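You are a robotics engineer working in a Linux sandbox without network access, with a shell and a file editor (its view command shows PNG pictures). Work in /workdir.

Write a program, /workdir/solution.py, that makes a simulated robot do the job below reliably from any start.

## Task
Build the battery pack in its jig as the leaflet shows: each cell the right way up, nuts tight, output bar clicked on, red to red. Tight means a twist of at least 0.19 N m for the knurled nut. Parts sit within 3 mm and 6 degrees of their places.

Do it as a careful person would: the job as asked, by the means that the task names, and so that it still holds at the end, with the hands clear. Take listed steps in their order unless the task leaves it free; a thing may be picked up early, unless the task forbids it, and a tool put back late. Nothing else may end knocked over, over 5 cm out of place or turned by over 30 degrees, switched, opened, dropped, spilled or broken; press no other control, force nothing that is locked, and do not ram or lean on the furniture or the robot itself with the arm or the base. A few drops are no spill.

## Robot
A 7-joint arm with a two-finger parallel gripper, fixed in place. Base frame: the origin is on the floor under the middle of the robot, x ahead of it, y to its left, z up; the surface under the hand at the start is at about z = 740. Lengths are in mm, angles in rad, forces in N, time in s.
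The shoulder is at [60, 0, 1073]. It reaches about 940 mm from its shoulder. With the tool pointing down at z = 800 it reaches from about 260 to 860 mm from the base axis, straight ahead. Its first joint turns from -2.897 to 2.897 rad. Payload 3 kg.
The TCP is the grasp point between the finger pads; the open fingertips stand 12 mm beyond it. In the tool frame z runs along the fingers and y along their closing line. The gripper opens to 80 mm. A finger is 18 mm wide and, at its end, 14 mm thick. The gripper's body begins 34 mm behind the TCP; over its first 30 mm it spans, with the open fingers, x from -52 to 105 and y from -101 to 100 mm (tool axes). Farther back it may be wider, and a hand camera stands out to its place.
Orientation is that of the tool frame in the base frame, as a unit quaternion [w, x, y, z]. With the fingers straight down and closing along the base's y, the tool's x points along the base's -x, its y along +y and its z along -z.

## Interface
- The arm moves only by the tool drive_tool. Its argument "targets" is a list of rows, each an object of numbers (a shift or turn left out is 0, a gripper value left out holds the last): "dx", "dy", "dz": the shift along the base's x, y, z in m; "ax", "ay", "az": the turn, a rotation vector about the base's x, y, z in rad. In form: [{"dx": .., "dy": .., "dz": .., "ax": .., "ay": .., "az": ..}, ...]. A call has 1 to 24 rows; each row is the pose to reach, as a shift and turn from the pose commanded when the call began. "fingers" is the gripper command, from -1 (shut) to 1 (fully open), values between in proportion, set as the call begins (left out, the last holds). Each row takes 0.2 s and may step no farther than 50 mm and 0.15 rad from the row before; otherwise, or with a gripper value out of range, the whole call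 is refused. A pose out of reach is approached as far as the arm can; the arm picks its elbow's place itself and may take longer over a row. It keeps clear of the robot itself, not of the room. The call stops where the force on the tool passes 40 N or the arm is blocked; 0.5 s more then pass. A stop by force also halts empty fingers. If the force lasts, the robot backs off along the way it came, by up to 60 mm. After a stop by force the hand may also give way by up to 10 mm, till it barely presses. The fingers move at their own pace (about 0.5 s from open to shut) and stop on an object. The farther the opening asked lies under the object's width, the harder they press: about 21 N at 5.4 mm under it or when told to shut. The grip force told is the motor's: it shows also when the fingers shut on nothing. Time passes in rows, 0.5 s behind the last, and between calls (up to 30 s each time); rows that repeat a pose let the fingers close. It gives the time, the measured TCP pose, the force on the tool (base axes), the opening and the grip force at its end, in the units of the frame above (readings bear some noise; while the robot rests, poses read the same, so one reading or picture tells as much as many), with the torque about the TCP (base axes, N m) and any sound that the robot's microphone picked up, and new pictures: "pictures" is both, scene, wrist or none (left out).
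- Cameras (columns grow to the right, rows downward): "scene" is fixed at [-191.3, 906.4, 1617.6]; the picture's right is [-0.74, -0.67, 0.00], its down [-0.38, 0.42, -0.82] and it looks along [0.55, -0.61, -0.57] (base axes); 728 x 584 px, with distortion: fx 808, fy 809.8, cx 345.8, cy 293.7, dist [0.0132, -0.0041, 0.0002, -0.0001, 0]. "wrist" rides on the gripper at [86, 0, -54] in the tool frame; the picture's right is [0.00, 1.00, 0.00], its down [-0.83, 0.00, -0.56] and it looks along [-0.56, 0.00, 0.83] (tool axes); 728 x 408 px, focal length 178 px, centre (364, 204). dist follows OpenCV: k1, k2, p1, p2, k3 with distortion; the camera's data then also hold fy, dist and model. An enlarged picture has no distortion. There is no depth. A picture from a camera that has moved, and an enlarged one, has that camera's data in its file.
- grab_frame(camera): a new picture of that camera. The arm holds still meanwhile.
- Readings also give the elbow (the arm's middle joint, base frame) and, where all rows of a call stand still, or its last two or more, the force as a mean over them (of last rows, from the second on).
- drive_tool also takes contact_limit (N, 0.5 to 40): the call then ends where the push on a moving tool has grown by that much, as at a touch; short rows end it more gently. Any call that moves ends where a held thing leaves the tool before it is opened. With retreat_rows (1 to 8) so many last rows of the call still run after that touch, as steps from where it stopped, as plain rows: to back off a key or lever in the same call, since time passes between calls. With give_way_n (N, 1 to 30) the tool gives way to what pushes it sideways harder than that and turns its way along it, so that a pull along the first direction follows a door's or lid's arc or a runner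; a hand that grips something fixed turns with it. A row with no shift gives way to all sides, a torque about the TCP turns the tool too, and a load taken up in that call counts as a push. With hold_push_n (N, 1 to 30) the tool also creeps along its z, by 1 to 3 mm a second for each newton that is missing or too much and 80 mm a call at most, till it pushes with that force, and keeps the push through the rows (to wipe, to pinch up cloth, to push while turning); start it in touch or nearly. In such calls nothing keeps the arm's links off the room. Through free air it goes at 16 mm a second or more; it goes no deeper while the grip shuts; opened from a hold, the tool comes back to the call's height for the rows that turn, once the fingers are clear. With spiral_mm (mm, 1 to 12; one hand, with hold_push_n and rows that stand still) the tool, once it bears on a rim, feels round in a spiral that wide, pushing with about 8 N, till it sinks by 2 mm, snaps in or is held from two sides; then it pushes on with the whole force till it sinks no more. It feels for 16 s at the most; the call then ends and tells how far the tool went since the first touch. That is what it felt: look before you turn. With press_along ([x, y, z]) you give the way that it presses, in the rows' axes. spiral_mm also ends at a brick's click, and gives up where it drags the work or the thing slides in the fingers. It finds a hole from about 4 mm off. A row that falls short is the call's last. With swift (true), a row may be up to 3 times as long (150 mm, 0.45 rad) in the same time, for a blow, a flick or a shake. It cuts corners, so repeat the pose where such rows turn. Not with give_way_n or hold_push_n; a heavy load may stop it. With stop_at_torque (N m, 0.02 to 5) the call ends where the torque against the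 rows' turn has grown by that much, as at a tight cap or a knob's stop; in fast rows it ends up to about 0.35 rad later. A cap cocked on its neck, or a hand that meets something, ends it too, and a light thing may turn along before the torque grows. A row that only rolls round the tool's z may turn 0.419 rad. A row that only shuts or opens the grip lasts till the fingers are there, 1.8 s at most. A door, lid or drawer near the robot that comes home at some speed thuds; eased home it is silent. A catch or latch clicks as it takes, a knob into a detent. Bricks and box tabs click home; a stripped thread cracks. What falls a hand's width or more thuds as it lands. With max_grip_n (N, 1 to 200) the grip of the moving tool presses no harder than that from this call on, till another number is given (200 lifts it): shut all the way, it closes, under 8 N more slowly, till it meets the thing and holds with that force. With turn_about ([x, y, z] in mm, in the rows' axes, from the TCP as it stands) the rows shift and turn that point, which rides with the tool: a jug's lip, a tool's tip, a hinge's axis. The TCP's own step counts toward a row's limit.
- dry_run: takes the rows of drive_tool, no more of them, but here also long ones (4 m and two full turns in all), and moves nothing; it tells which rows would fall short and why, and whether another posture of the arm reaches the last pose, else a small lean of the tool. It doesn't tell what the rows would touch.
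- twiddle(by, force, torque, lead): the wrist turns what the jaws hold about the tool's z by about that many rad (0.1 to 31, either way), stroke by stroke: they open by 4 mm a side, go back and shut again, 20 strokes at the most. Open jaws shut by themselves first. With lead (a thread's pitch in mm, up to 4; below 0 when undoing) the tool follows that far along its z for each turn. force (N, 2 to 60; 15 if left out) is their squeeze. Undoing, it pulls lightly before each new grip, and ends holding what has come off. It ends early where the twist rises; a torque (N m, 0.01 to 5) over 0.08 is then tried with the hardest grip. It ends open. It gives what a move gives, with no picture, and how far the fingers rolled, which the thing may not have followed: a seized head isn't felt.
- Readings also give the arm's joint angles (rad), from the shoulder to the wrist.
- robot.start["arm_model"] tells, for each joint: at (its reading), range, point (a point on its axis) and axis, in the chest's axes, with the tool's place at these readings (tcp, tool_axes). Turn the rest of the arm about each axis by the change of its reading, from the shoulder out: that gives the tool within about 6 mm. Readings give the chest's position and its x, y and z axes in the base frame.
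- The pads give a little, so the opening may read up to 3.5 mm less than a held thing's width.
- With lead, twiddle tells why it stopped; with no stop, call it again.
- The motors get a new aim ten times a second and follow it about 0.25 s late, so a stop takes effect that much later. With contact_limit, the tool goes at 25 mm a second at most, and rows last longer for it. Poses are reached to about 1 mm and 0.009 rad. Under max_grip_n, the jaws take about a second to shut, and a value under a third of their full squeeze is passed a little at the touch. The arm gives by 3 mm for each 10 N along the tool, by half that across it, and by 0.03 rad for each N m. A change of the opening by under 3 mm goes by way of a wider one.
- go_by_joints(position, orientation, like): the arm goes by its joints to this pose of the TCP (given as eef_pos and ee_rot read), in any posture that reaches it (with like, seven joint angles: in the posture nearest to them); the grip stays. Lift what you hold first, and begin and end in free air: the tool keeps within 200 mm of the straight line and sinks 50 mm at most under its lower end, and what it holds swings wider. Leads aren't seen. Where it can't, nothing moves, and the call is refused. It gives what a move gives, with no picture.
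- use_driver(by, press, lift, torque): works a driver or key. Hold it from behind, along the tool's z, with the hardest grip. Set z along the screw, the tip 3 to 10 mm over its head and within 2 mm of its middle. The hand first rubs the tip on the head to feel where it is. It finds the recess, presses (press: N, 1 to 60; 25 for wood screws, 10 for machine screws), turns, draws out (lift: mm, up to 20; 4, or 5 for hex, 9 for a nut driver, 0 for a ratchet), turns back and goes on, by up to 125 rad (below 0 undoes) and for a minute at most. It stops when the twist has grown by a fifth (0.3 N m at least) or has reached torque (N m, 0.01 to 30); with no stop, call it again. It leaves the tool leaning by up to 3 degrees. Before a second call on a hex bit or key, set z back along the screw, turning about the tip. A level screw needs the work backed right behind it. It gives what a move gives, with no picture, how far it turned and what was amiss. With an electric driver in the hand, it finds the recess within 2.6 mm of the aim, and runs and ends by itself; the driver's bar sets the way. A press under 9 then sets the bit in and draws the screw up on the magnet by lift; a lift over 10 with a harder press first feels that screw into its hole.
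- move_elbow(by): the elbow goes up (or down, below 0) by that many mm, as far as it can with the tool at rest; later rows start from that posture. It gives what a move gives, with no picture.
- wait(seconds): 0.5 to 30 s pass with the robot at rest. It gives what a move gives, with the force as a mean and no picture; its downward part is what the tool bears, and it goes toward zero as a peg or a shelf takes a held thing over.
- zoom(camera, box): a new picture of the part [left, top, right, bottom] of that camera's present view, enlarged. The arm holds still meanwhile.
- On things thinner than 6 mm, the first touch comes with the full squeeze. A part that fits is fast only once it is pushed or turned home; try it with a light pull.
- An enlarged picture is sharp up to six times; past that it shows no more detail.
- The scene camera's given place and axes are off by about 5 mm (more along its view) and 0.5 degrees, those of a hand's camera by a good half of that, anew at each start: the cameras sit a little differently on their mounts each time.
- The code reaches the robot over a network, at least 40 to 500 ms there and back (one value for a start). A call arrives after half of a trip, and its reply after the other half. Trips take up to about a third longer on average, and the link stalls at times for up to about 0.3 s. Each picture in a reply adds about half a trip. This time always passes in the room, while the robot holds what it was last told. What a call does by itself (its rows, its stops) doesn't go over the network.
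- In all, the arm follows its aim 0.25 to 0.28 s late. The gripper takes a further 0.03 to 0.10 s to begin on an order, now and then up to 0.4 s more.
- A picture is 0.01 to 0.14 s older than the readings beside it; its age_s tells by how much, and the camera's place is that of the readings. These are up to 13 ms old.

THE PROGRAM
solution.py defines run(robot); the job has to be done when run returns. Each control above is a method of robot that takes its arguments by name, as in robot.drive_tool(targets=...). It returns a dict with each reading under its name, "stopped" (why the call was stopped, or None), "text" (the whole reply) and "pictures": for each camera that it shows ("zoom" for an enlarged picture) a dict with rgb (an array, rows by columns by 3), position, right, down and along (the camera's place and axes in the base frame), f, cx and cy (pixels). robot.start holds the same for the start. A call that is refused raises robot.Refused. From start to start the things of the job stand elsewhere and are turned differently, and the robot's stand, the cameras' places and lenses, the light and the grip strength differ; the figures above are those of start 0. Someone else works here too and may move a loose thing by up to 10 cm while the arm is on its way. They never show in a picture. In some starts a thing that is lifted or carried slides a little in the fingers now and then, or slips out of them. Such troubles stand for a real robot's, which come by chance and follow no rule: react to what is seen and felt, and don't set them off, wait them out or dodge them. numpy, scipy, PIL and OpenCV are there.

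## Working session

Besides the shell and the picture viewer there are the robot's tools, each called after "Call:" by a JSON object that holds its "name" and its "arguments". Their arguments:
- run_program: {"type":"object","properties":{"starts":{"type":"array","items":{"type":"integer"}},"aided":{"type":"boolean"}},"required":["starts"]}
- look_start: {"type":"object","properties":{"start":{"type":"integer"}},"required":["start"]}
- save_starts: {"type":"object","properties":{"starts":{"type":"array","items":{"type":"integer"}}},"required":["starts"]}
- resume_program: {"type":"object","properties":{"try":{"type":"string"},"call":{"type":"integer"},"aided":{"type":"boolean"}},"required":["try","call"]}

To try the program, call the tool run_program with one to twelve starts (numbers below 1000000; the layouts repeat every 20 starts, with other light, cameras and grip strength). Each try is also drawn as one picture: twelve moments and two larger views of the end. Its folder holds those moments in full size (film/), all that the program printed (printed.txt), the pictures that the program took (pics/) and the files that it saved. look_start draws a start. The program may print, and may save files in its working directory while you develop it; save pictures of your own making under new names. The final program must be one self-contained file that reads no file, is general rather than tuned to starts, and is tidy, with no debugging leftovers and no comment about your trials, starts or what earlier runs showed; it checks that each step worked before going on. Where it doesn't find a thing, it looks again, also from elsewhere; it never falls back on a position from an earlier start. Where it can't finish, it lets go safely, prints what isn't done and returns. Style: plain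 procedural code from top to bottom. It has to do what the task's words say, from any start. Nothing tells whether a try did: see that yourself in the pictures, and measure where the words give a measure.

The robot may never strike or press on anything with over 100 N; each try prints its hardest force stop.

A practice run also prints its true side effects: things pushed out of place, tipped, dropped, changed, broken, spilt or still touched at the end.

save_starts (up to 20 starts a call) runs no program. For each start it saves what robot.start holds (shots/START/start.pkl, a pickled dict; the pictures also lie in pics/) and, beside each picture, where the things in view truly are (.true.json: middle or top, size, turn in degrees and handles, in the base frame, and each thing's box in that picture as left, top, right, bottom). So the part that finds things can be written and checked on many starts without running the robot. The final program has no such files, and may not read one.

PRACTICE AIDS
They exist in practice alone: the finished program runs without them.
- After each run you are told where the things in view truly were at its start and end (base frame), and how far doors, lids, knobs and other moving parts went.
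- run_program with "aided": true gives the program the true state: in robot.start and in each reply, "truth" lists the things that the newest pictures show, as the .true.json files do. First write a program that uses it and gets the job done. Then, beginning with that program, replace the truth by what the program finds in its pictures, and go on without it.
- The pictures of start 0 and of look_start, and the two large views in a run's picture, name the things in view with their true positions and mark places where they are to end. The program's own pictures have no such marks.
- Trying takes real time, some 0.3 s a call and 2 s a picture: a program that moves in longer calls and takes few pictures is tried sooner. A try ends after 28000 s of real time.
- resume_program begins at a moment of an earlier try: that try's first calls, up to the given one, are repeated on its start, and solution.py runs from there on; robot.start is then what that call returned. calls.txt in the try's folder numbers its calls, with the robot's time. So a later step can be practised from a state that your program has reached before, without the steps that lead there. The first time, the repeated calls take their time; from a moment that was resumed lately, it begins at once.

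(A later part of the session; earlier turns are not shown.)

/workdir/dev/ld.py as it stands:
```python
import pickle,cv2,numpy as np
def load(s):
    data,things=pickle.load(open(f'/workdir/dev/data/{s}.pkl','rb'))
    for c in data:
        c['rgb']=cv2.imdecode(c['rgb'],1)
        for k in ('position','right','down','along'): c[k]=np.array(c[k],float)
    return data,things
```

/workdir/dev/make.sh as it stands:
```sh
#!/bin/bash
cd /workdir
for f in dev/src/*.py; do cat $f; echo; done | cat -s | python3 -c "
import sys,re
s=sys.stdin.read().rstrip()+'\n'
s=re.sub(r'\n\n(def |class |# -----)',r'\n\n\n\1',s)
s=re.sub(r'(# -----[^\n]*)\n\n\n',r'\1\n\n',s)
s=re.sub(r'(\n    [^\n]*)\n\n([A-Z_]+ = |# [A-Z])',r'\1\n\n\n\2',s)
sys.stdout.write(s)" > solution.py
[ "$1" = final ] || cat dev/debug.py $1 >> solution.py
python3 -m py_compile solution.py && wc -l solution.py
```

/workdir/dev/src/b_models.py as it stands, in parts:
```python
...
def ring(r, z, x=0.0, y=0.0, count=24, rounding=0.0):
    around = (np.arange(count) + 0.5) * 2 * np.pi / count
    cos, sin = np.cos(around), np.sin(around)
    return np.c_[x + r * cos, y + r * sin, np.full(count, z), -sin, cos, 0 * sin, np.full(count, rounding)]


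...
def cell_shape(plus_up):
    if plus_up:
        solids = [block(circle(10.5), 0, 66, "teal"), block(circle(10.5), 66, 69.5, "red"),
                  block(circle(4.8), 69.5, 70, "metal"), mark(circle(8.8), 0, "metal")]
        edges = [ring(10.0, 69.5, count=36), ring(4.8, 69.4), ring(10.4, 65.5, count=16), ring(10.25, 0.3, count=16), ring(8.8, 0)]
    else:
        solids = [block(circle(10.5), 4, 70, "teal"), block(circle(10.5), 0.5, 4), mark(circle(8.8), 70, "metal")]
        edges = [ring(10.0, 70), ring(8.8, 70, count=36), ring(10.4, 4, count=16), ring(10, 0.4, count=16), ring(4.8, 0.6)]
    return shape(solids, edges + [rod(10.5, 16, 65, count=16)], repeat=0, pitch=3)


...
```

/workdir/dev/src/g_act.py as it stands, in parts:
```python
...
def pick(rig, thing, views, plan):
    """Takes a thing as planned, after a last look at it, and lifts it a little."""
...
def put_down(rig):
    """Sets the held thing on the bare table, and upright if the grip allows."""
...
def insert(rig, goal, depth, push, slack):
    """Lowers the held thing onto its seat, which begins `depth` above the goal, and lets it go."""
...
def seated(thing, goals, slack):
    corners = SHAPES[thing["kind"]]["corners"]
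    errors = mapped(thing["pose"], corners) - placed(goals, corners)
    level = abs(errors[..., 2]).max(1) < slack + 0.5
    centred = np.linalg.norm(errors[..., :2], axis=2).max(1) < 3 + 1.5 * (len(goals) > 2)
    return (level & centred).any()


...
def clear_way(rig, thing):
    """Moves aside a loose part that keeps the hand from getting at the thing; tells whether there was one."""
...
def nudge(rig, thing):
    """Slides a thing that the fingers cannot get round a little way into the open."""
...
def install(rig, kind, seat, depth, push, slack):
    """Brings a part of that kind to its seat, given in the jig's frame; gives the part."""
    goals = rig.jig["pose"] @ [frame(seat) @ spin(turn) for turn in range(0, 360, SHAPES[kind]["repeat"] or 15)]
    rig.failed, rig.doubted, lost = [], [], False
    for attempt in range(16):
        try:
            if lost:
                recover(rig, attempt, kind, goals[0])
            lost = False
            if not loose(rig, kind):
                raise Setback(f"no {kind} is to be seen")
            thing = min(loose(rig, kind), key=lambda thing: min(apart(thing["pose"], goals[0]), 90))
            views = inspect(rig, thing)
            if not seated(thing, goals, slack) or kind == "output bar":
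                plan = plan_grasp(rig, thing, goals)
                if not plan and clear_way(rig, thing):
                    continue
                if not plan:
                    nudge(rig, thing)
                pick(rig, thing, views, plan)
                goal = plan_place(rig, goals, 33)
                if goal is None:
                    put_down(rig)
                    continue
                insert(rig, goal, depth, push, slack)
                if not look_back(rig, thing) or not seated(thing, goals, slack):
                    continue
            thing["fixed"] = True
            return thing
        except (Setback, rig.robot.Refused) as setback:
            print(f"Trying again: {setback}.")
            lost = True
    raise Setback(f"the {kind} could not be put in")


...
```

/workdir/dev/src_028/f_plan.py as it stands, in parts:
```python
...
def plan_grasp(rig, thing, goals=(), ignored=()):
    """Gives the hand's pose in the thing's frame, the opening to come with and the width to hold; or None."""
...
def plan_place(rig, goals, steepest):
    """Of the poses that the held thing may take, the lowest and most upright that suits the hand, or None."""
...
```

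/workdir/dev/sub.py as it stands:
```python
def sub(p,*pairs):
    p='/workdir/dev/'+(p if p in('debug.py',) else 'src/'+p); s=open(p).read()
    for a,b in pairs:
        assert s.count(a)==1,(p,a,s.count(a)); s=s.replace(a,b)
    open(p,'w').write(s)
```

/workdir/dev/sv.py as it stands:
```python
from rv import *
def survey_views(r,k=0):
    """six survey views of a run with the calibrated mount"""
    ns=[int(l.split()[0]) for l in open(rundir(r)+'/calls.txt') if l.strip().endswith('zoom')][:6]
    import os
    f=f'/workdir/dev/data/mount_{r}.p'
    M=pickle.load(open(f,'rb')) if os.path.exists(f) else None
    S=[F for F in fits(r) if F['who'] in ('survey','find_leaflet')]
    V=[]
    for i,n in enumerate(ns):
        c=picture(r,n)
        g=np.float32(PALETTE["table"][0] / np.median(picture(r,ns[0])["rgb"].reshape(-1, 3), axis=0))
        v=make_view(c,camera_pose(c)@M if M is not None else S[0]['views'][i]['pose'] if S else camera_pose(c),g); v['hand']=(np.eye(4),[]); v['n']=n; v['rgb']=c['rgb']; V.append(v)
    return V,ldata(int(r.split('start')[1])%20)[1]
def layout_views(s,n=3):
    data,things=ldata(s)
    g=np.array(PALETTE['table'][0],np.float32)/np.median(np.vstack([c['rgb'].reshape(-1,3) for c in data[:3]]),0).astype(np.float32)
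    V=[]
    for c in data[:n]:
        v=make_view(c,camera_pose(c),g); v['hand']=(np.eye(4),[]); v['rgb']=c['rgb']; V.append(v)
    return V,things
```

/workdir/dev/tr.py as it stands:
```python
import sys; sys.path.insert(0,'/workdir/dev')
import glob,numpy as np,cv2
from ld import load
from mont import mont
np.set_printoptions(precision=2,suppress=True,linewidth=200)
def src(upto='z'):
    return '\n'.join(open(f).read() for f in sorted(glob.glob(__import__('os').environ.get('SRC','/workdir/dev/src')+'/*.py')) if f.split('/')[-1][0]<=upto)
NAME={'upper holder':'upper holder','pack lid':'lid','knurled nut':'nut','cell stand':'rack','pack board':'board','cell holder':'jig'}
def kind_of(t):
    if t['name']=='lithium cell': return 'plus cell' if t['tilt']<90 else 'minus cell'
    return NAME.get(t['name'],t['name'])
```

```bash
cd /workdir/dev; export OMP_NUM_THREADS=1; grep -a "fit pin_down \[412" ../runs/028_start59/log.txt | cut -c1-190; python3 rv.py m1.png 4 330 028_start40:pin_down:492 028_start59:pin_down:414 028_start51:pin_down:556; ls ../runs/028_start40 ../runs/028_start40/film; cat ../runs/028_start40/printed.txt | tail -5;  grep -a "install lid" ../runs/028_start43/log.txt; python3 rv.py m2.png 4 330 028_start43:pin_down:lid
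```

```text
[414 904s]   fit pin_down [412, 414] blue bus bar 0.73 moved [-0.6  0.6  1.4] [-1.  -0.4 -0. ] [618.9  70.8 821.3] tilt 1.1 yaw 89.9 err [-1.2  1.   1.8] true tilt 0 yaw -90.0
[414 904s]   fit pin_down [412, 414] blue bus bar 0.74 moved [-1.5  1.6  4.2] [0.3 1.  0.8] [618.9  70.8 821.3] tilt 1.1 yaw 89.9 err [-1.2  1.   1.8] true tilt 0 yaw -90.0
[414 904s]   fit pin_down [412, 414] blue bus bar 0.72 moved [-1.5  1.5  3.8] [0.1 0.9 1.5] [618.9  70.8 821.3] tilt 1.1 yaw 89.9 err [-1.2  1.   1.8] true tilt 0 yaw -90.0
[414 904s]   fit pin_down [412, 414] blue bus bar 0.69 moved [-0.8 -1.9 -3.4] [-13.9 -11.5   1.3] [619.   71.  821.9] tilt 1.7 yaw 90.2 err [-1.2  1.3  2.4] true tilt 0 yaw -90.0
[414 904s]   fit pin_down [412, 414] blue bus bar 0.71 moved [ 1.  -0.4 -4.1] [ -1.  -20.8  -0.7] [619.1  70.8 821.5] tilt 1.5 yaw 90.0 err [-1.1  1.1  2. ] true tilt 0 yaw -90.0
[414 904s]   fit pin_down [412, 414] blue bus bar 0.68 moved [ 1.1  1.1 -2.6] [15.5 -9.2 -1.9] [619.   70.9 821.7] tilt 1.6 yaw 90.2 err [-1.2  1.2  2.2] true tilt 0 yaw -90.0
[414 904s]   fit pin_down [412, 414] blue bus bar 0.73 moved [-1.1  1.  -2.1] [14.5  6.8  3. ] [619.   71.1 822.1] tilt 2.5 yaw 90.1 err [-1.3  1.6  2.6] true tilt 0 yaw -90.0
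[414 904s]   fit pin_down [412, 414] blue bus bar 0.55 moved [-2.7  0.6  2.1] [ 1.3 11.7  5.7] [621.7  71.3 820.8] tilt 6.1 yaw 90.2 err [0.3 1.1 1.3] true tilt 0 yaw -90.0
[414 904s]   fit pin_down [412, 414] blue bus bar 0.68 moved [-1.  -1.8 -3.3] [-15.7   7.3   0.6] [619.   70.9 821.7] tilt 1.6 yaw 90.2 err [-1.2  1.2  2.2] true tilt 0 yaw -90.0
[414 904s]   fit pin_down [412, 414] blue bus bar 0.40 moved [-0.8 -0.3 -0.6] [-7.9 -4.4 -2.4] [618.1  76.  820.1] tilt 29.1 yaw 83.1 err [-0.  -0.3 -1.1] true tilt 0 yaw -90.0
[414 904s]   fit pin_down [412, 414] blue bus bar 0.38 moved [ 1.6 -1.4 -0.1] [-0.6 -7.3  0.7] [614.1  72.4 820.9] tilt 30.2 yaw 90.1 err [ 0.5 -0.  -0.5] true tilt 0 yaw -90.0
[414 904s]   fit pin_down [412, 414] blue bus bar 0.32 moved [ 3.   0.9 -7.5] [  6.1 -13.8  -1.8] [615.5  71.2 824.1] tilt 23.4 yaw 88.9 err [0.6 2.8 3.5] true tilt 0 yaw -90.0
[414 904s]   fit pin_down [412, 414] blue bus bar 0.48 moved [0.3 2.8 2.6] [  9.5 -10.3   2.3] [617.7  71.8 833.7] tilt 25.9 yaw 90.2 err [-1.2  7.6 12.9] true tilt 0 yaw -90.0
[414 904s]   fit pin_down [412, 414] blue bus bar 0.51 moved [-1.3 -0.4  1. ] [ 2.8 -4.6 -4.6] [622.1  64.8 819. ] tilt 36.7 yaw 73.9 err [-0.8  2.3 -3.2] true tilt 0 yaw -90.0
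[414 904s]   fit pin_down [412, 414] blue bus bar 0.38 moved [-5.2  1.2 -4.8] [ 0.9 19.6  2.1] [619.7  70.2 821.9] tilt 21.1 yaw 88.6 err [-3.8  3.7  1.5] true tilt 0 yaw -90.0
[414 904s]   fit pin_down [412, 414] blue bus bar 0.34 moved [-3.9  0.1 -2.4] [-5.6 12.3 -1.8] [621.6  71.9 821. ] tilt 24.6 yaw 87.5 err [-3.9  0.8  0.3] true tilt 0 yaw -90.0
[414 904s]   fit pin_down [412, 414] blue bus bar 0.43 moved [-2.  -0.5 -1.7] [-11.1   2.1   5. ] [620.3  75.5 820.2] tilt 27.4 yaw 97.3 err [-1.8 -0.4 -0.8] true tilt 0 yaw -90.0
[414 904s]   fit pin_down [412, 414] blue bus bar 0.73 moved [ 0.  -0.1 -0.3] [-0.  -0.   0.2] [618.9  70.9 821. ] tilt 0.0 yaw 90.1 err [-1.1  0.9  1.5] true tilt 0 yaw -90.0
../runs/028_start40:
calls.txt
film
film.png
fits.pkl
log.txt
pics
printed.txt
solution.py

../runs/028_start40/film:
00_0s.png
01_41s.png
02_92s.png
03_133s.png
04_186s.png
05_285s.png
06_397s.png
07_550s.png
08_770s.png
09_917s.png
10_1073s.png
11_1231s.png
Trying again: the nut is not where it was seen.
Trying again: the nut is not where it was seen.
Trying again: the output bar is not in the fingers.
The battery pack is built.
calls 697 pictures 184 clock 1231 real 1413 cpu 168 {'drive_tool': 826, 'go_by_joints': 13, 'zoom': 194}
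[704 1386s] install lid (0, 0, 86.7)
```

View /workdir/dev/m1.png

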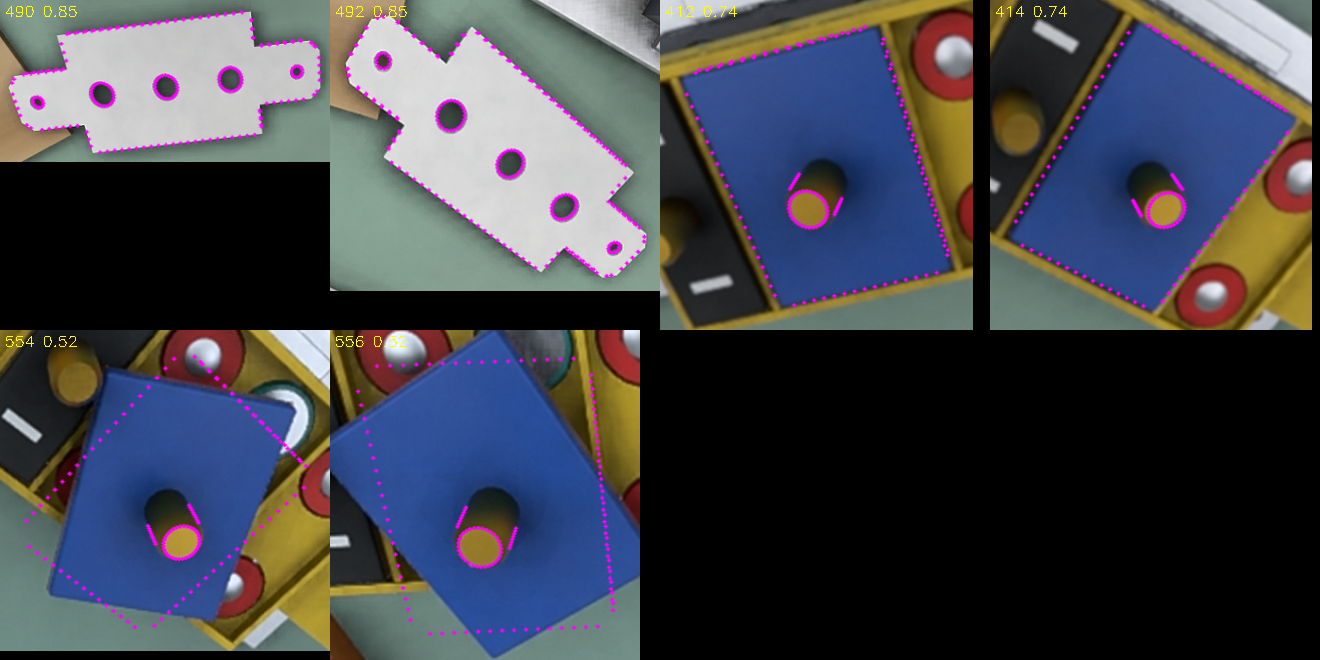

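View /workdir/dev/m2.png

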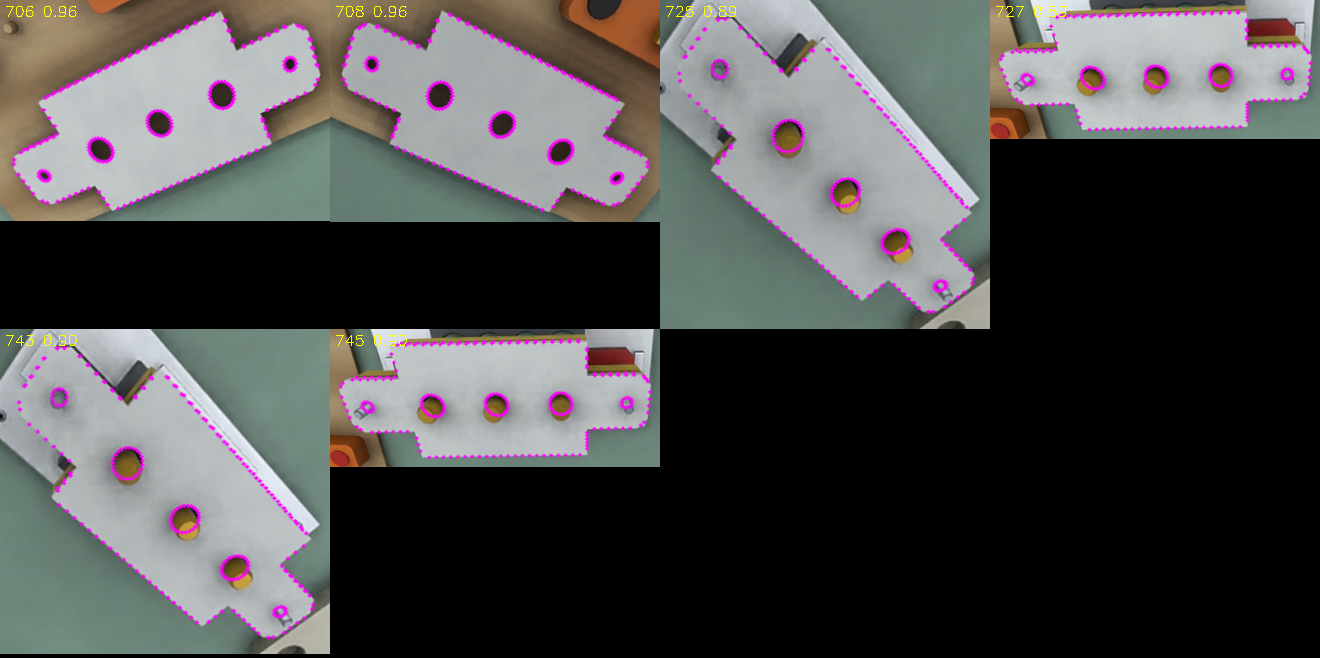

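```bash
cd /workdir/dev; export OMP_NUM_THREADS=1; python3 - <<'E'
from sub import sub
sub('g_act.py',
('''    """Brings a part of that kind to its seat, given in the jig's frame; gives the part."""
''','''    """Brings a part of that kind to its seat, given in the jig's frame; gives the part.

    One that is found lying on the seat is set down anew, unless it is a nut, which may be on the thread.
    """
'''),
('''    rig.failed, rig.doubted, lost = [], [], False
''','''    rig.failed, rig.doubted, lost, set_down = [], [], False, kind == "nut"
'''),
('''            if not seated(thing, goals, slack) or kind == "output bar":
                plan = plan_grasp(rig, thing, goals)
                if not plan and clear_way(rig, thing):
                    continue
                if not plan:
                    nudge(rig, thing)
                pick(rig, thing, views, plan)
                goal = plan_place(rig, goals, 33)
                if goal is None:
                    put_down(rig)
                    continue
                insert(rig, goal, depth, push, slack)
''','''            plan = plan_grasp(rig, thing, goals)
            if not seated(thing, goals, slack) or plan and not set_down:
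                if not plan and clear_way(rig, thing):
                    continue
                if not plan:
                    nudge(rig, thing)
                pick(rig, thing, views, plan)
                goal, set_down = plan_place(rig, goals, 33), False
                if goal is None:
                    put_down(rig)
                    continue
                insert(rig, goal, depth, push, slack)
                set_down = True
'''))
E
cat t_survey.py | head -40; cat t_rigs.py | head -30
```

```text
import sys,time; sys.path.insert(0,'/workdir/dev')
from sv import *
import rv
LOG={}
_c=rv.candidates
def candidates(rig,views,kind,rests,wobble):
    F=_c(rig,views,kind,rests,wobble)
    for m,t in F: t['m']=m; t['w']=0 if not wobble else 1+(rests[0][1]>20); LOG.setdefault(kind,[]).append(t)
    return F
rv.candidates=candidates
def test(name,V,T):
    t0=time.time(); LOG.clear()
    rig=SimpleNamespace(things=[],table=740.,doubted=[]); map_table(rig,V); sc,p=max((climb(V,'jig',p,[6,6,0,0,0,.1]) for _,p in hunt(V,'jig',frame((0,0,740)),rig.area,3)),key=first); rig.jig=dict(kind='jig',pose=p,fixed=True); rig.things=[rig.jig]; name+=f' jig {sc:.2f}'
    survey(rig,V); out=[f'NO {k}' for k in('rack','leaflet') if not any(t['kind']==k for t in rig.things)]
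    dist=lambda x:min(np.linalg.norm(middle_of(x)-t['centre']) for t in T if kind_of(t)==x['kind'])
    P=[x for x in rig.things if x['kind'] not in('jig','rack','leaflet')]
    out+=[f"FALSE {x['kind']} {middle_of(x).round()} {x['m']:.2f}" for x in P if dist(x)>12]
    out+=[f"pass{x['w']}:{x['kind']} d{dist(x):.0f} tilt {angle(x['pose'][:3,2],UP):.0f} {x['m']:.2f}" for x in P if dist(x)<=12 and x['w']]
    out+=[f"MISS {kind_of(t)} {t['centre']} tilt {t['tilt']}" for t in T if kind_of(t) not in ('jig','rack','leaflet','board') and min([np.linalg.norm(middle_of(x)-t['centre']) for x in P if x['kind']==kind_of(t)]+[99])>12]
    worst=sorted((round(float(x['m']),2),x['kind']) for x in P)[:2]
    wf=sorted(((round(float(x['m']),2),k) for k,F in LOG.items() if k!='rack' for x in F if dist(x)>15 and plausible(rig,x)),reverse=True)[:2]
    print(name,f'{time.time()-t0:.0f}s board {len(rig.board)}',*out,'| worst',worst,'| false',wf,flush=True)
    return rig
if __name__=='__main__':
  for a in sys.argv[1:]:
    test(a,*(survey_views(a) if 'start' in a else layout_views(int(a))))
import sys,time; sys.path.insert(0,'/workdir/dev')
from t_survey import *
for s in map(int,sys.argv[1:]):
    V,T=layout_views(s); R=test(str(s),V,T)
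    pickle.dump((R,T),open(f'/workdir/dev/data/rig_{s}.p','wb'))
```

```bash
cd /workdir/dev; export OMP_NUM_THREADS=1; ls data | head -50 | tr '\n' ' '; (timeout 560 python3 t_survey.py 0 1 2 3 4 5 6 7 8 9 > /tmp/a.txt 2>&1 & timeout 560 python3 t_survey.py 10 11 12 13 14 15 16 17 18 19 > /tmp/b.txt 2>&1; wait); cut -c1-260 /tmp/a.txt /tmp/b.txt
```

```text
0.pkl 1.pkl 10.pkl 11.pkl 12.pkl 13.pkl 14.pkl 15.pkl 16.pkl 17.pkl 18.pkl 19.pkl 2.pkl 3.pkl 4.pkl 5.pkl 6.pkl 7.pkl 8.pkl 9.pkl hunt0.p hunt10.p mount_019_start0.p mount_019_start1.p mount_019_start2.p mount_019_start4.p mount_019_start5.p rig_0.p rig_1.p rig_10.p rig_11.p rig_12.p rig_13.p rig_14.p rig_15.p rig_16.p rig_17.p rig_18.p rig_19.p rig_2.p rig_3.p rig_4.p rig_5.p rig_6.p rig_7.p rig_8.p rig_9.p 0 jig 0.87 17s board 1452 pass1:red bus bar d5 tilt 8 1.08 pass1:minus cell d10 tilt 12 1.11 pass1:nut d4 tilt 38 1.22 | worst [(1.06, 'plus cell'), (1.07, 'plus cell')] | false [(0.99, 'nut'), (0.98, 'nut')]
1 jig 0.88 14s board 1368 pass1:plus cell d4 tilt 2 1.09 pass1:nut d8 tilt 174 1.06 | worst [(1.05, 'plus cell'), (1.06, 'nut')] | false [(1.04, 'nut'), (0.86, 'nut')]
2 jig 0.89 6s board 1387 | worst [(1.12, 'plus cell'), (1.13, 'plus cell')] | false [(0.67, 'nut'), (0.67, 'nut')]
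3 jig 0.81 12s board 1272 pass1:output bar d6 tilt 1 1.06 pass1:upper holder d7 tilt 9 0.87 | worst [(0.87, 'upper holder'), (1.05, 'black bus bar')] | false [(1.02, 'nut'), (0.88, 'nut')]
4 jig 0.86 24s board 1427 pass1:plus cell d3 tilt 1 1.07 | worst [(0.81, 'blue bus bar'), (0.87, 'plus cell')] | false [(0.82, 'nut'), (0.7, 'plus cell')]
5 jig 0.87 6s board 1458 | worst [(1.06, 'plus cell'), (1.13, 'plus cell')] | false [(0.95, 'nut'), (0.92, 'nut')]
6 jig 0.87 29s board 1429 FALSE red bus bar [ 410. -239.  767.] 0.84 pass1:plus cell d6 tilt 11 0.83 MISS red bus bar [402.0, -241.0, 753.0] tilt 0 MISS blue bus bar [394.0, -51.0, 753.0] tilt 0 | worst [(0.83, 'plus cell'), (0.84, 'red bus bar')] | false [(0.
7 jig 0.73 17s board 1368 pass1:plus cell d3 tilt 1 1.00 | worst [(0.84, 'plus cell'), (1.0, 'plus cell')] | false [(0.72, 'nut'), (0.58, 'plus cell')]
8 jig 0.88 6s board 1278 | worst [(1.13, 'red bus bar'), (1.15, 'plus cell')] | false [(0.88, 'nut'), (0.72, 'nut')]
9 jig 0.89 45s board 1341 FALSE nut [608.  44. 751.] 0.92 FALSE nut [610. 168. 742.] 0.91 MISS red bus bar [380.0, -293.0, 753.0] tilt 0 MISS blue bus bar [495.0, -106.0, 759.0] tilt 0 MISS black bus bar [459.0, -183.0, 759.0] tilt 0 MISS lid [628.0, -193.0, 7
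10 jig 0.87 39s board 1479 FALSE nut [613. 151. 756.] 1.06 FALSE black bus bar [906. -53. 855.] 0.92 pass1:upper holder d5 tilt 1 0.89 MISS black bus bar [403.0, -35.0, 753.0] tilt 0 MISS nut [444.0, -266.0, 747.0] tilt 0 | worst [(0.83, 'plus cell'), (0.89, '
11 jig 0.83 14s board 1574 FALSE blue bus bar [446.  -1. 773.] 0.77 pass1:plus cell d8 tilt 4 1.09 MISS blue bus bar [443.0, -4.0, 757.0] tilt 7 | worst [(0.77, 'blue bus bar'), (1.0, 'plus cell')] | false [(0.81, 'nut'), (0.72, 'blue bus bar')]
12 jig 0.84 26s board 1444 pass1:blue bus bar d8 tilt 1 0.93 pass1:plus cell d9 tilt 7 0.94 | worst [(0.93, 'blue bus bar'), (0.94, 'plus cell')] | false [(0.97, 'nut'), (0.96, 'nut')]
13 jig 0.87 50s board 1400 FALSE red bus bar [902. 141. 803.] 0.87 FALSE nut [616. 121. 777.] 0.98 pass1:output bar d3 tilt 2 1.05 pass1:plus cell d7 tilt 1 1.04 pass1:plus cell d12 tilt 20 0.94 MISS red bus bar [465.0, -267.0, 753.0] tilt 0 MISS nut [700.0, -
14 jig 0.86 30s board 1471 FALSE red bus bar [792. 158. 838.] 0.82 pass1:plus cell d3 tilt 11 1.06 pass1:plus cell d3 tilt 8 1.06 MISS red bus bar [341.0, -248.0, 753.0] tilt 0 MISS blue bus bar [416.0, -103.0, 753.0] tilt 0 | worst [(0.8, 'plus cell'), (0.82,
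15 jig 0.84 37s board 1491 pass1:plus cell d3 tilt 3 1.18 pass1:plus cell d5 tilt 1 1.09 pass1:black bus bar d5 tilt 0 0.91 MISS red bus bar [411.0, -106.0, 753.0] tilt 0 | worst [(0.86, 'plus cell'), (0.91, 'black bus bar')] | false [(1.03, 'nut'), (0.97, 'nu
16 jig 0.87 19s board 1402 pass1:blue bus bar d3 tilt 8 1.35 pass1:plus cell d3 tilt 3 1.19 pass1:plus cell d3 tilt 2 1.17 pass1:plus cell d2 tilt 0 1.04 MISS plus cell [518.0, 564.0, 775.0] tilt 0 | worst [(1.04, 'plus cell'), (1.16, 'minus cell')] | false [(
17 jig 0.88 13s board 1412 FALSE nut [579. 188. 754.] 0.97 pass1:plus cell d6 tilt 9 1.00 MISS nut [666.0, -206.0, 751.0] tilt 42 | worst [(0.97, 'nut'), (1.0, 'plus cell')] | false [(0.93, 'nut'), (0.91, 'plus cell')]
18 jig 0.89 30s board 1504 FALSE nut [575. -14. 759.] 1.01 pass1:plus cell d8 tilt 9 0.87 MISS nut [719.0, -438.0, 747.0] tilt 0 | worst [(0.79, 'red bus bar'), (0.87, 'plus cell')] | false [(0.99, 'nut'), (0.98, 'nut')]
19 jig 0.80 37s board 1598 pass1:plus cell d8 tilt 5 1.04 pass1:blue bus bar d11 tilt 10 0.81 pass1:plus cell d4 tilt 4 0.87 | worst [(0.81, 'blue bus bar'), (0.81, 'red bus bar')] | false [(0.76, 'nut'), (0.73, 'nut')]
```

```bash
cd /workdir/dev; export OMP_NUM_THREADS=1; cat sv.py; export SRC=/workdir/dev/src_028; (timeout 560 python3 t_survey.py 1 6 9 10 11 > /tmp/a.txt 2>&1 & timeout 560 python3 t_survey.py 13 14 15 16 17 18 > /tmp/b.txt 2>&1; wait); cut -c1-230 /tmp/a.txt /tmp/b.txt
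```

```text
from rv import *
def survey_views(r,k=0):
    """six survey views of a run with the calibrated mount"""
    ns=[int(l.split()[0]) for l in open(rundir(r)+'/calls.txt') if l.strip().endswith('zoom')][:6]
    import os
    f=f'/workdir/dev/data/mount_{r}.p'
    M=pickle.load(open(f,'rb')) if os.path.exists(f) else None
    S=[F for F in fits(r) if F['who'] in ('survey','find_leaflet')]
    V=[]
    for i,n in enumerate(ns):
        c=picture(r,n)
        g=np.float32(PALETTE["table"][0] / np.median(picture(r,ns[0])["rgb"].reshape(-1, 3), axis=0))
        v=make_view(c,camera_pose(c)@M if M is not None else S[0]['views'][i]['pose'] if S else camera_pose(c),g); v['hand']=(np.eye(4),[]); v['n']=n; v['rgb']=c['rgb']; V.append(v)
    return V,ldata(int(r.split('start')[1])%20)[1]
def layout_views(s,n=3):
    data,things=ldata(s)
    g=np.array(PALETTE['table'][0],np.float32)/np.median(np.vstack([c['rgb'].reshape(-1,3) for c in data[:3]]),0).astype(np.float32)
    V=[]
    for c in data[:n]:
        v=make_view(c,camera_pose(c),g); v['hand']=(np.eye(4),[]); v['rgb']=c['rgb']; V.append(v)
    return V,things
1 jig 0.88 27s board 1368 FALSE nut [ 772. -297.  808.] 1.05 pass1:plus cell d4 tilt 2 1.09 MISS nut [800.0, -359.0, 751.0] tilt 35 | worst [(1.05, 'nut'), (1.05, 'plus cell')] | false [(0.91, 'nut'), (0.91, 'nut')]
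6 jig 0.87 28s board 1429 pass1:red bus bar d4 tilt 9 0.83 pass1:plus cell d6 tilt 11 0.83 MISS blue bus bar [394.0, -51.0, 753.0] tilt 0 | worst [(0.83, 'plus cell'), (0.83, 'red bus bar')] | false [(0.9, 'nut'), (0.86, 'nut')]
9 jig 0.89 50s board 1341 FALSE nut [611.  39. 755.] 0.94 FALSE nut [610. 100. 757.] 0.91 MISS red bus bar [380.0, -293.0, 753.0] tilt 0 MISS blue bus bar [495.0, -106.0, 759.0] tilt 0 MISS black bus bar [459.0, -183.0, 759.0] til
10 jig 0.87 40s board 1479 FALSE nut [609. 190. 753.] 1.00 FALSE black bus bar [775. 244. 809.] 0.87 pass1:upper holder d5 tilt 1 0.89 MISS black bus bar [403.0, -35.0, 753.0] tilt 0 MISS nut [444.0, -266.0, 747.0] tilt 0 | worst 
11 jig 0.83 15s board 1574 pass1:plus cell d8 tilt 4 1.09 pass1:blue bus bar d6 tilt 25 0.78 | worst [(0.78, 'blue bus bar'), (1.0, 'plus cell')] | false [(0.88, 'nut'), (0.81, 'nut')]
13 jig 0.87 42s board 1400 FALSE blue bus bar [465.   8. 765.] 0.89 pass1:output bar d3 tilt 4 1.07 pass1:plus cell d7 tilt 1 1.04 pass1:nut d4 tilt 46 1.22 pass1:plus cell d12 tilt 20 0.94 MISS blue bus bar [461.0, 9.0, 753.0] ti
14 jig 0.86 30s board 1471 pass1:plus cell d3 tilt 11 1.06 pass1:plus cell d3 tilt 8 1.06 MISS red bus bar [341.0, -248.0, 753.0] tilt 0 MISS blue bus bar [416.0, -103.0, 753.0] tilt 0 | worst [(0.8, 'plus cell'), (1.06, 'minus ce
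15 jig 0.84 39s board 1491 pass1:plus cell d3 tilt 3 1.18 pass1:plus cell d5 tilt 1 1.09 pass1:black bus bar d10 tilt 12 0.87 MISS red bus bar [411.0, -106.0, 753.0] tilt 0 | worst [(0.86, 'plus cell'), (0.87, 'black bus bar')] | 
16 jig 0.87 21s board 1402 pass1:blue bus bar d3 tilt 8 1.35 pass1:plus cell d3 tilt 3 1.19 pass1:plus cell d3 tilt 2 1.17 pass1:plus cell d2 tilt 0 1.04 MISS plus cell [518.0, 564.0, 775.0] tilt 0 | worst [(1.04, 'plus cell'), (1
17 jig 0.88 25s board 1412 FALSE nut [808. 373. 853.] 0.88 pass1:plus cell d6 tilt 9 1.00 MISS nut [666.0, -206.0, 751.0] tilt 42 | worst [(0.88, 'nut'), (1.0, 'plus cell')] | false [(0.91, 'plus cell'), (0.87, 'nut')]
18 jig 0.89 33s board 1504 FALSE nut [849. 186. 754.] 0.99 pass1:plus cell d8 tilt 9 0.87 MISS nut [719.0, -438.0, 747.0] tilt 0 | worst [(0.78, 'red bus bar'), (0.87, 'plus cell')] | false [(0.92, 'nut'), (0.91, 'nut')]
```

```bash
cd /workdir/dev; export OMP_NUM_THREADS=1; (timeout 560 python3 t_survey.py 028_start40 028_start43 028_start45 028_start47 028_start48 > /tmp/a.txt 2>&1 & timeout 560 python3 t_survey.py 028_start51 028_start54 028_start56 028_start58 028_start59 > /tmp/b.txt 2>&1; wait); cut -c1-250 /tmp/a.txt /tmp/b.txt; cd ..; dev/make.sh; awk 'length>120{print FILENAME": "FNR": "length}' dev/src/*.py
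```

```text
028_start40 jig 0.89 14s board 1407 | worst [(1.08, 'nut'), (1.2, 'plus cell')] | false [(0.88, 'nut'), (0.82, 'nut')]
028_start43 jig 0.86 11s board 1186 | worst [(1.18, 'plus cell'), (1.19, 'plus cell')] | false [(0.88, 'nut'), (0.75, 'nut')]
028_start45 jig 0.89 10s board 1400 | worst [(1.17, 'plus cell'), (1.18, 'plus cell')] | false [(0.83, 'nut'), (0.79, 'nut')]
028_start47 jig 0.74 10s board 1331 | worst [(1.19, 'plus cell'), (1.19, 'plus cell')] | false [(0.82, 'nut'), (0.8, 'nut')]
028_start48 jig 0.90 11s board 1183 | worst [(1.06, 'plus cell'), (1.13, 'minus cell')] | false [(0.75, 'nut'), (0.73, 'nut')]
028_start51 jig 0.73 22s board 1540 pass1:nut d1 tilt 40 1.13 | worst [(1.13, 'nut'), (1.17, 'plus cell')] | false [(0.83, 'nut'), (0.81, 'nut')]
028_start54 jig 0.91 11s board 1454 | worst [(1.17, 'plus cell'), (1.2, 'plus cell')] | false [(1.02, 'nut'), (0.75, 'nut')]
028_start56 jig 0.90 10s board 1378 | worst [(1.18, 'plus cell'), (1.21, 'blue bus bar')] | false [(0.76, 'nut'), (0.74, 'nut')]
028_start58 jig 0.90 11s board 1402 | worst [(1.14, 'blue bus bar'), (1.16, 'plus cell')] | false [(0.87, 'nut'), (0.81, 'nut')]
028_start59 jig 0.90 12s board 1491 | worst [(1.11, 'plus cell'), (1.14, 'plus cell')] | false [(0.7, 'nut'), (0.64, 'nut')]
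1562 solution.py
dev/src/b_models.py: 119: 131
dev/src/b_models.py: 122: 123
```

```bash
cd /workdir; export OMP_NUM_THREADS=1; python3 - <<'E'
import sys; sys.path.insert(0,'/workdir/dev')
from sub import sub
sub('b_models.py',
('''        edges = [ring(10.0, 69.5, count=36), ring(4.8, 69.4), ring(10.4, 65.5, count=16), ring(10.25, 0.3, count=16), ring(8.8, 0)]
''','''        edges = [ring(10, 69.5, count=36), ring(4.8, 69.4), ring(10.4, 65.5, count=16),
                 ring(10.25, 0.3, count=16), ring(8.8, 0)]
'''),
('''        edges = [ring(10.0, 70), ring(8.8, 70, count=36), ring(10.4, 4, count=16), ring(10, 0.4, count=16), ring(4.8, 0.6)]
''','''        edges = [ring(10, 70), ring(8.8, 70, count=36), ring(10.4, 4, count=16),
                 ring(10, 0.4, count=16), ring(4.8, 0.6)]
'''))
E
dev/make.sh final; python3 - <<'E'
import ast,re,collections
s=open('/workdir/solution.py').read(); t=ast.parse(s)
names=[n.name for n in t.body if isinstance(n,(ast.FunctionDef,ast.ClassDef))]+[x.id for n in t.body if isinstance(n,ast.Assign) for tt in n.targets for x in ast.walk(tt) if isinstance(x,ast.Name)]
names+=[a.asname or a.name for n in t.body if isinstance(n,(ast.Import,ast.ImportFrom)) for a in n.names]
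use=collections.Counter(n.id for n in ast.walk(t) if isinstance(n,ast.Name) and isinstance(n.ctx,ast.Load))
print('unused',[n for n in names if not use[n]])
for c in ("table","white","metal","beige","wood","slate","black","red","orange","yellow","brass","blue","teal"): print(c,s.count('"'+c+'"'),end='; ')
for f in [n for n in ast.walk(t) if isinstance(n,ast.FunctionDef)]:
    used={n.id for n in ast.walk(f) if isinstance(n,ast.Name) and isinstance(n.ctx,ast.Load)}
    st={n.id for n in ast.walk(f) if isinstance(n,ast.Name) and isinstance(n.ctx,ast.Store)}|{a.arg for a in f.args.args}
    if st-used-{'_'}: print('\n',f.name,st-used-{'_'})
print([ (i+1,len(l)) for i,l in enumerate(s.split('\n')) if len(l)>120])
for k in ("solids","edges","underside","corners","middle","cloud","anchor","repeat","span","height","opaque","planes"): print(k,s.count('"'+k+'"'),end='; ')
E
dev/make.sh
```

```text
1474 solution.py
unused ['run']
table 5; white 7; metal 5; beige 2; wood 2; slate 2; black 5; red 8; orange 2; yellow 6; brass 2; blue 5; teal 3; []
solids 7; edges 2; underside 2; corners 10; middle 4; cloud 2; anchor 5; repeat 5; span 5; height 2; opaque 2; planes 4; 1564 solution.py
```

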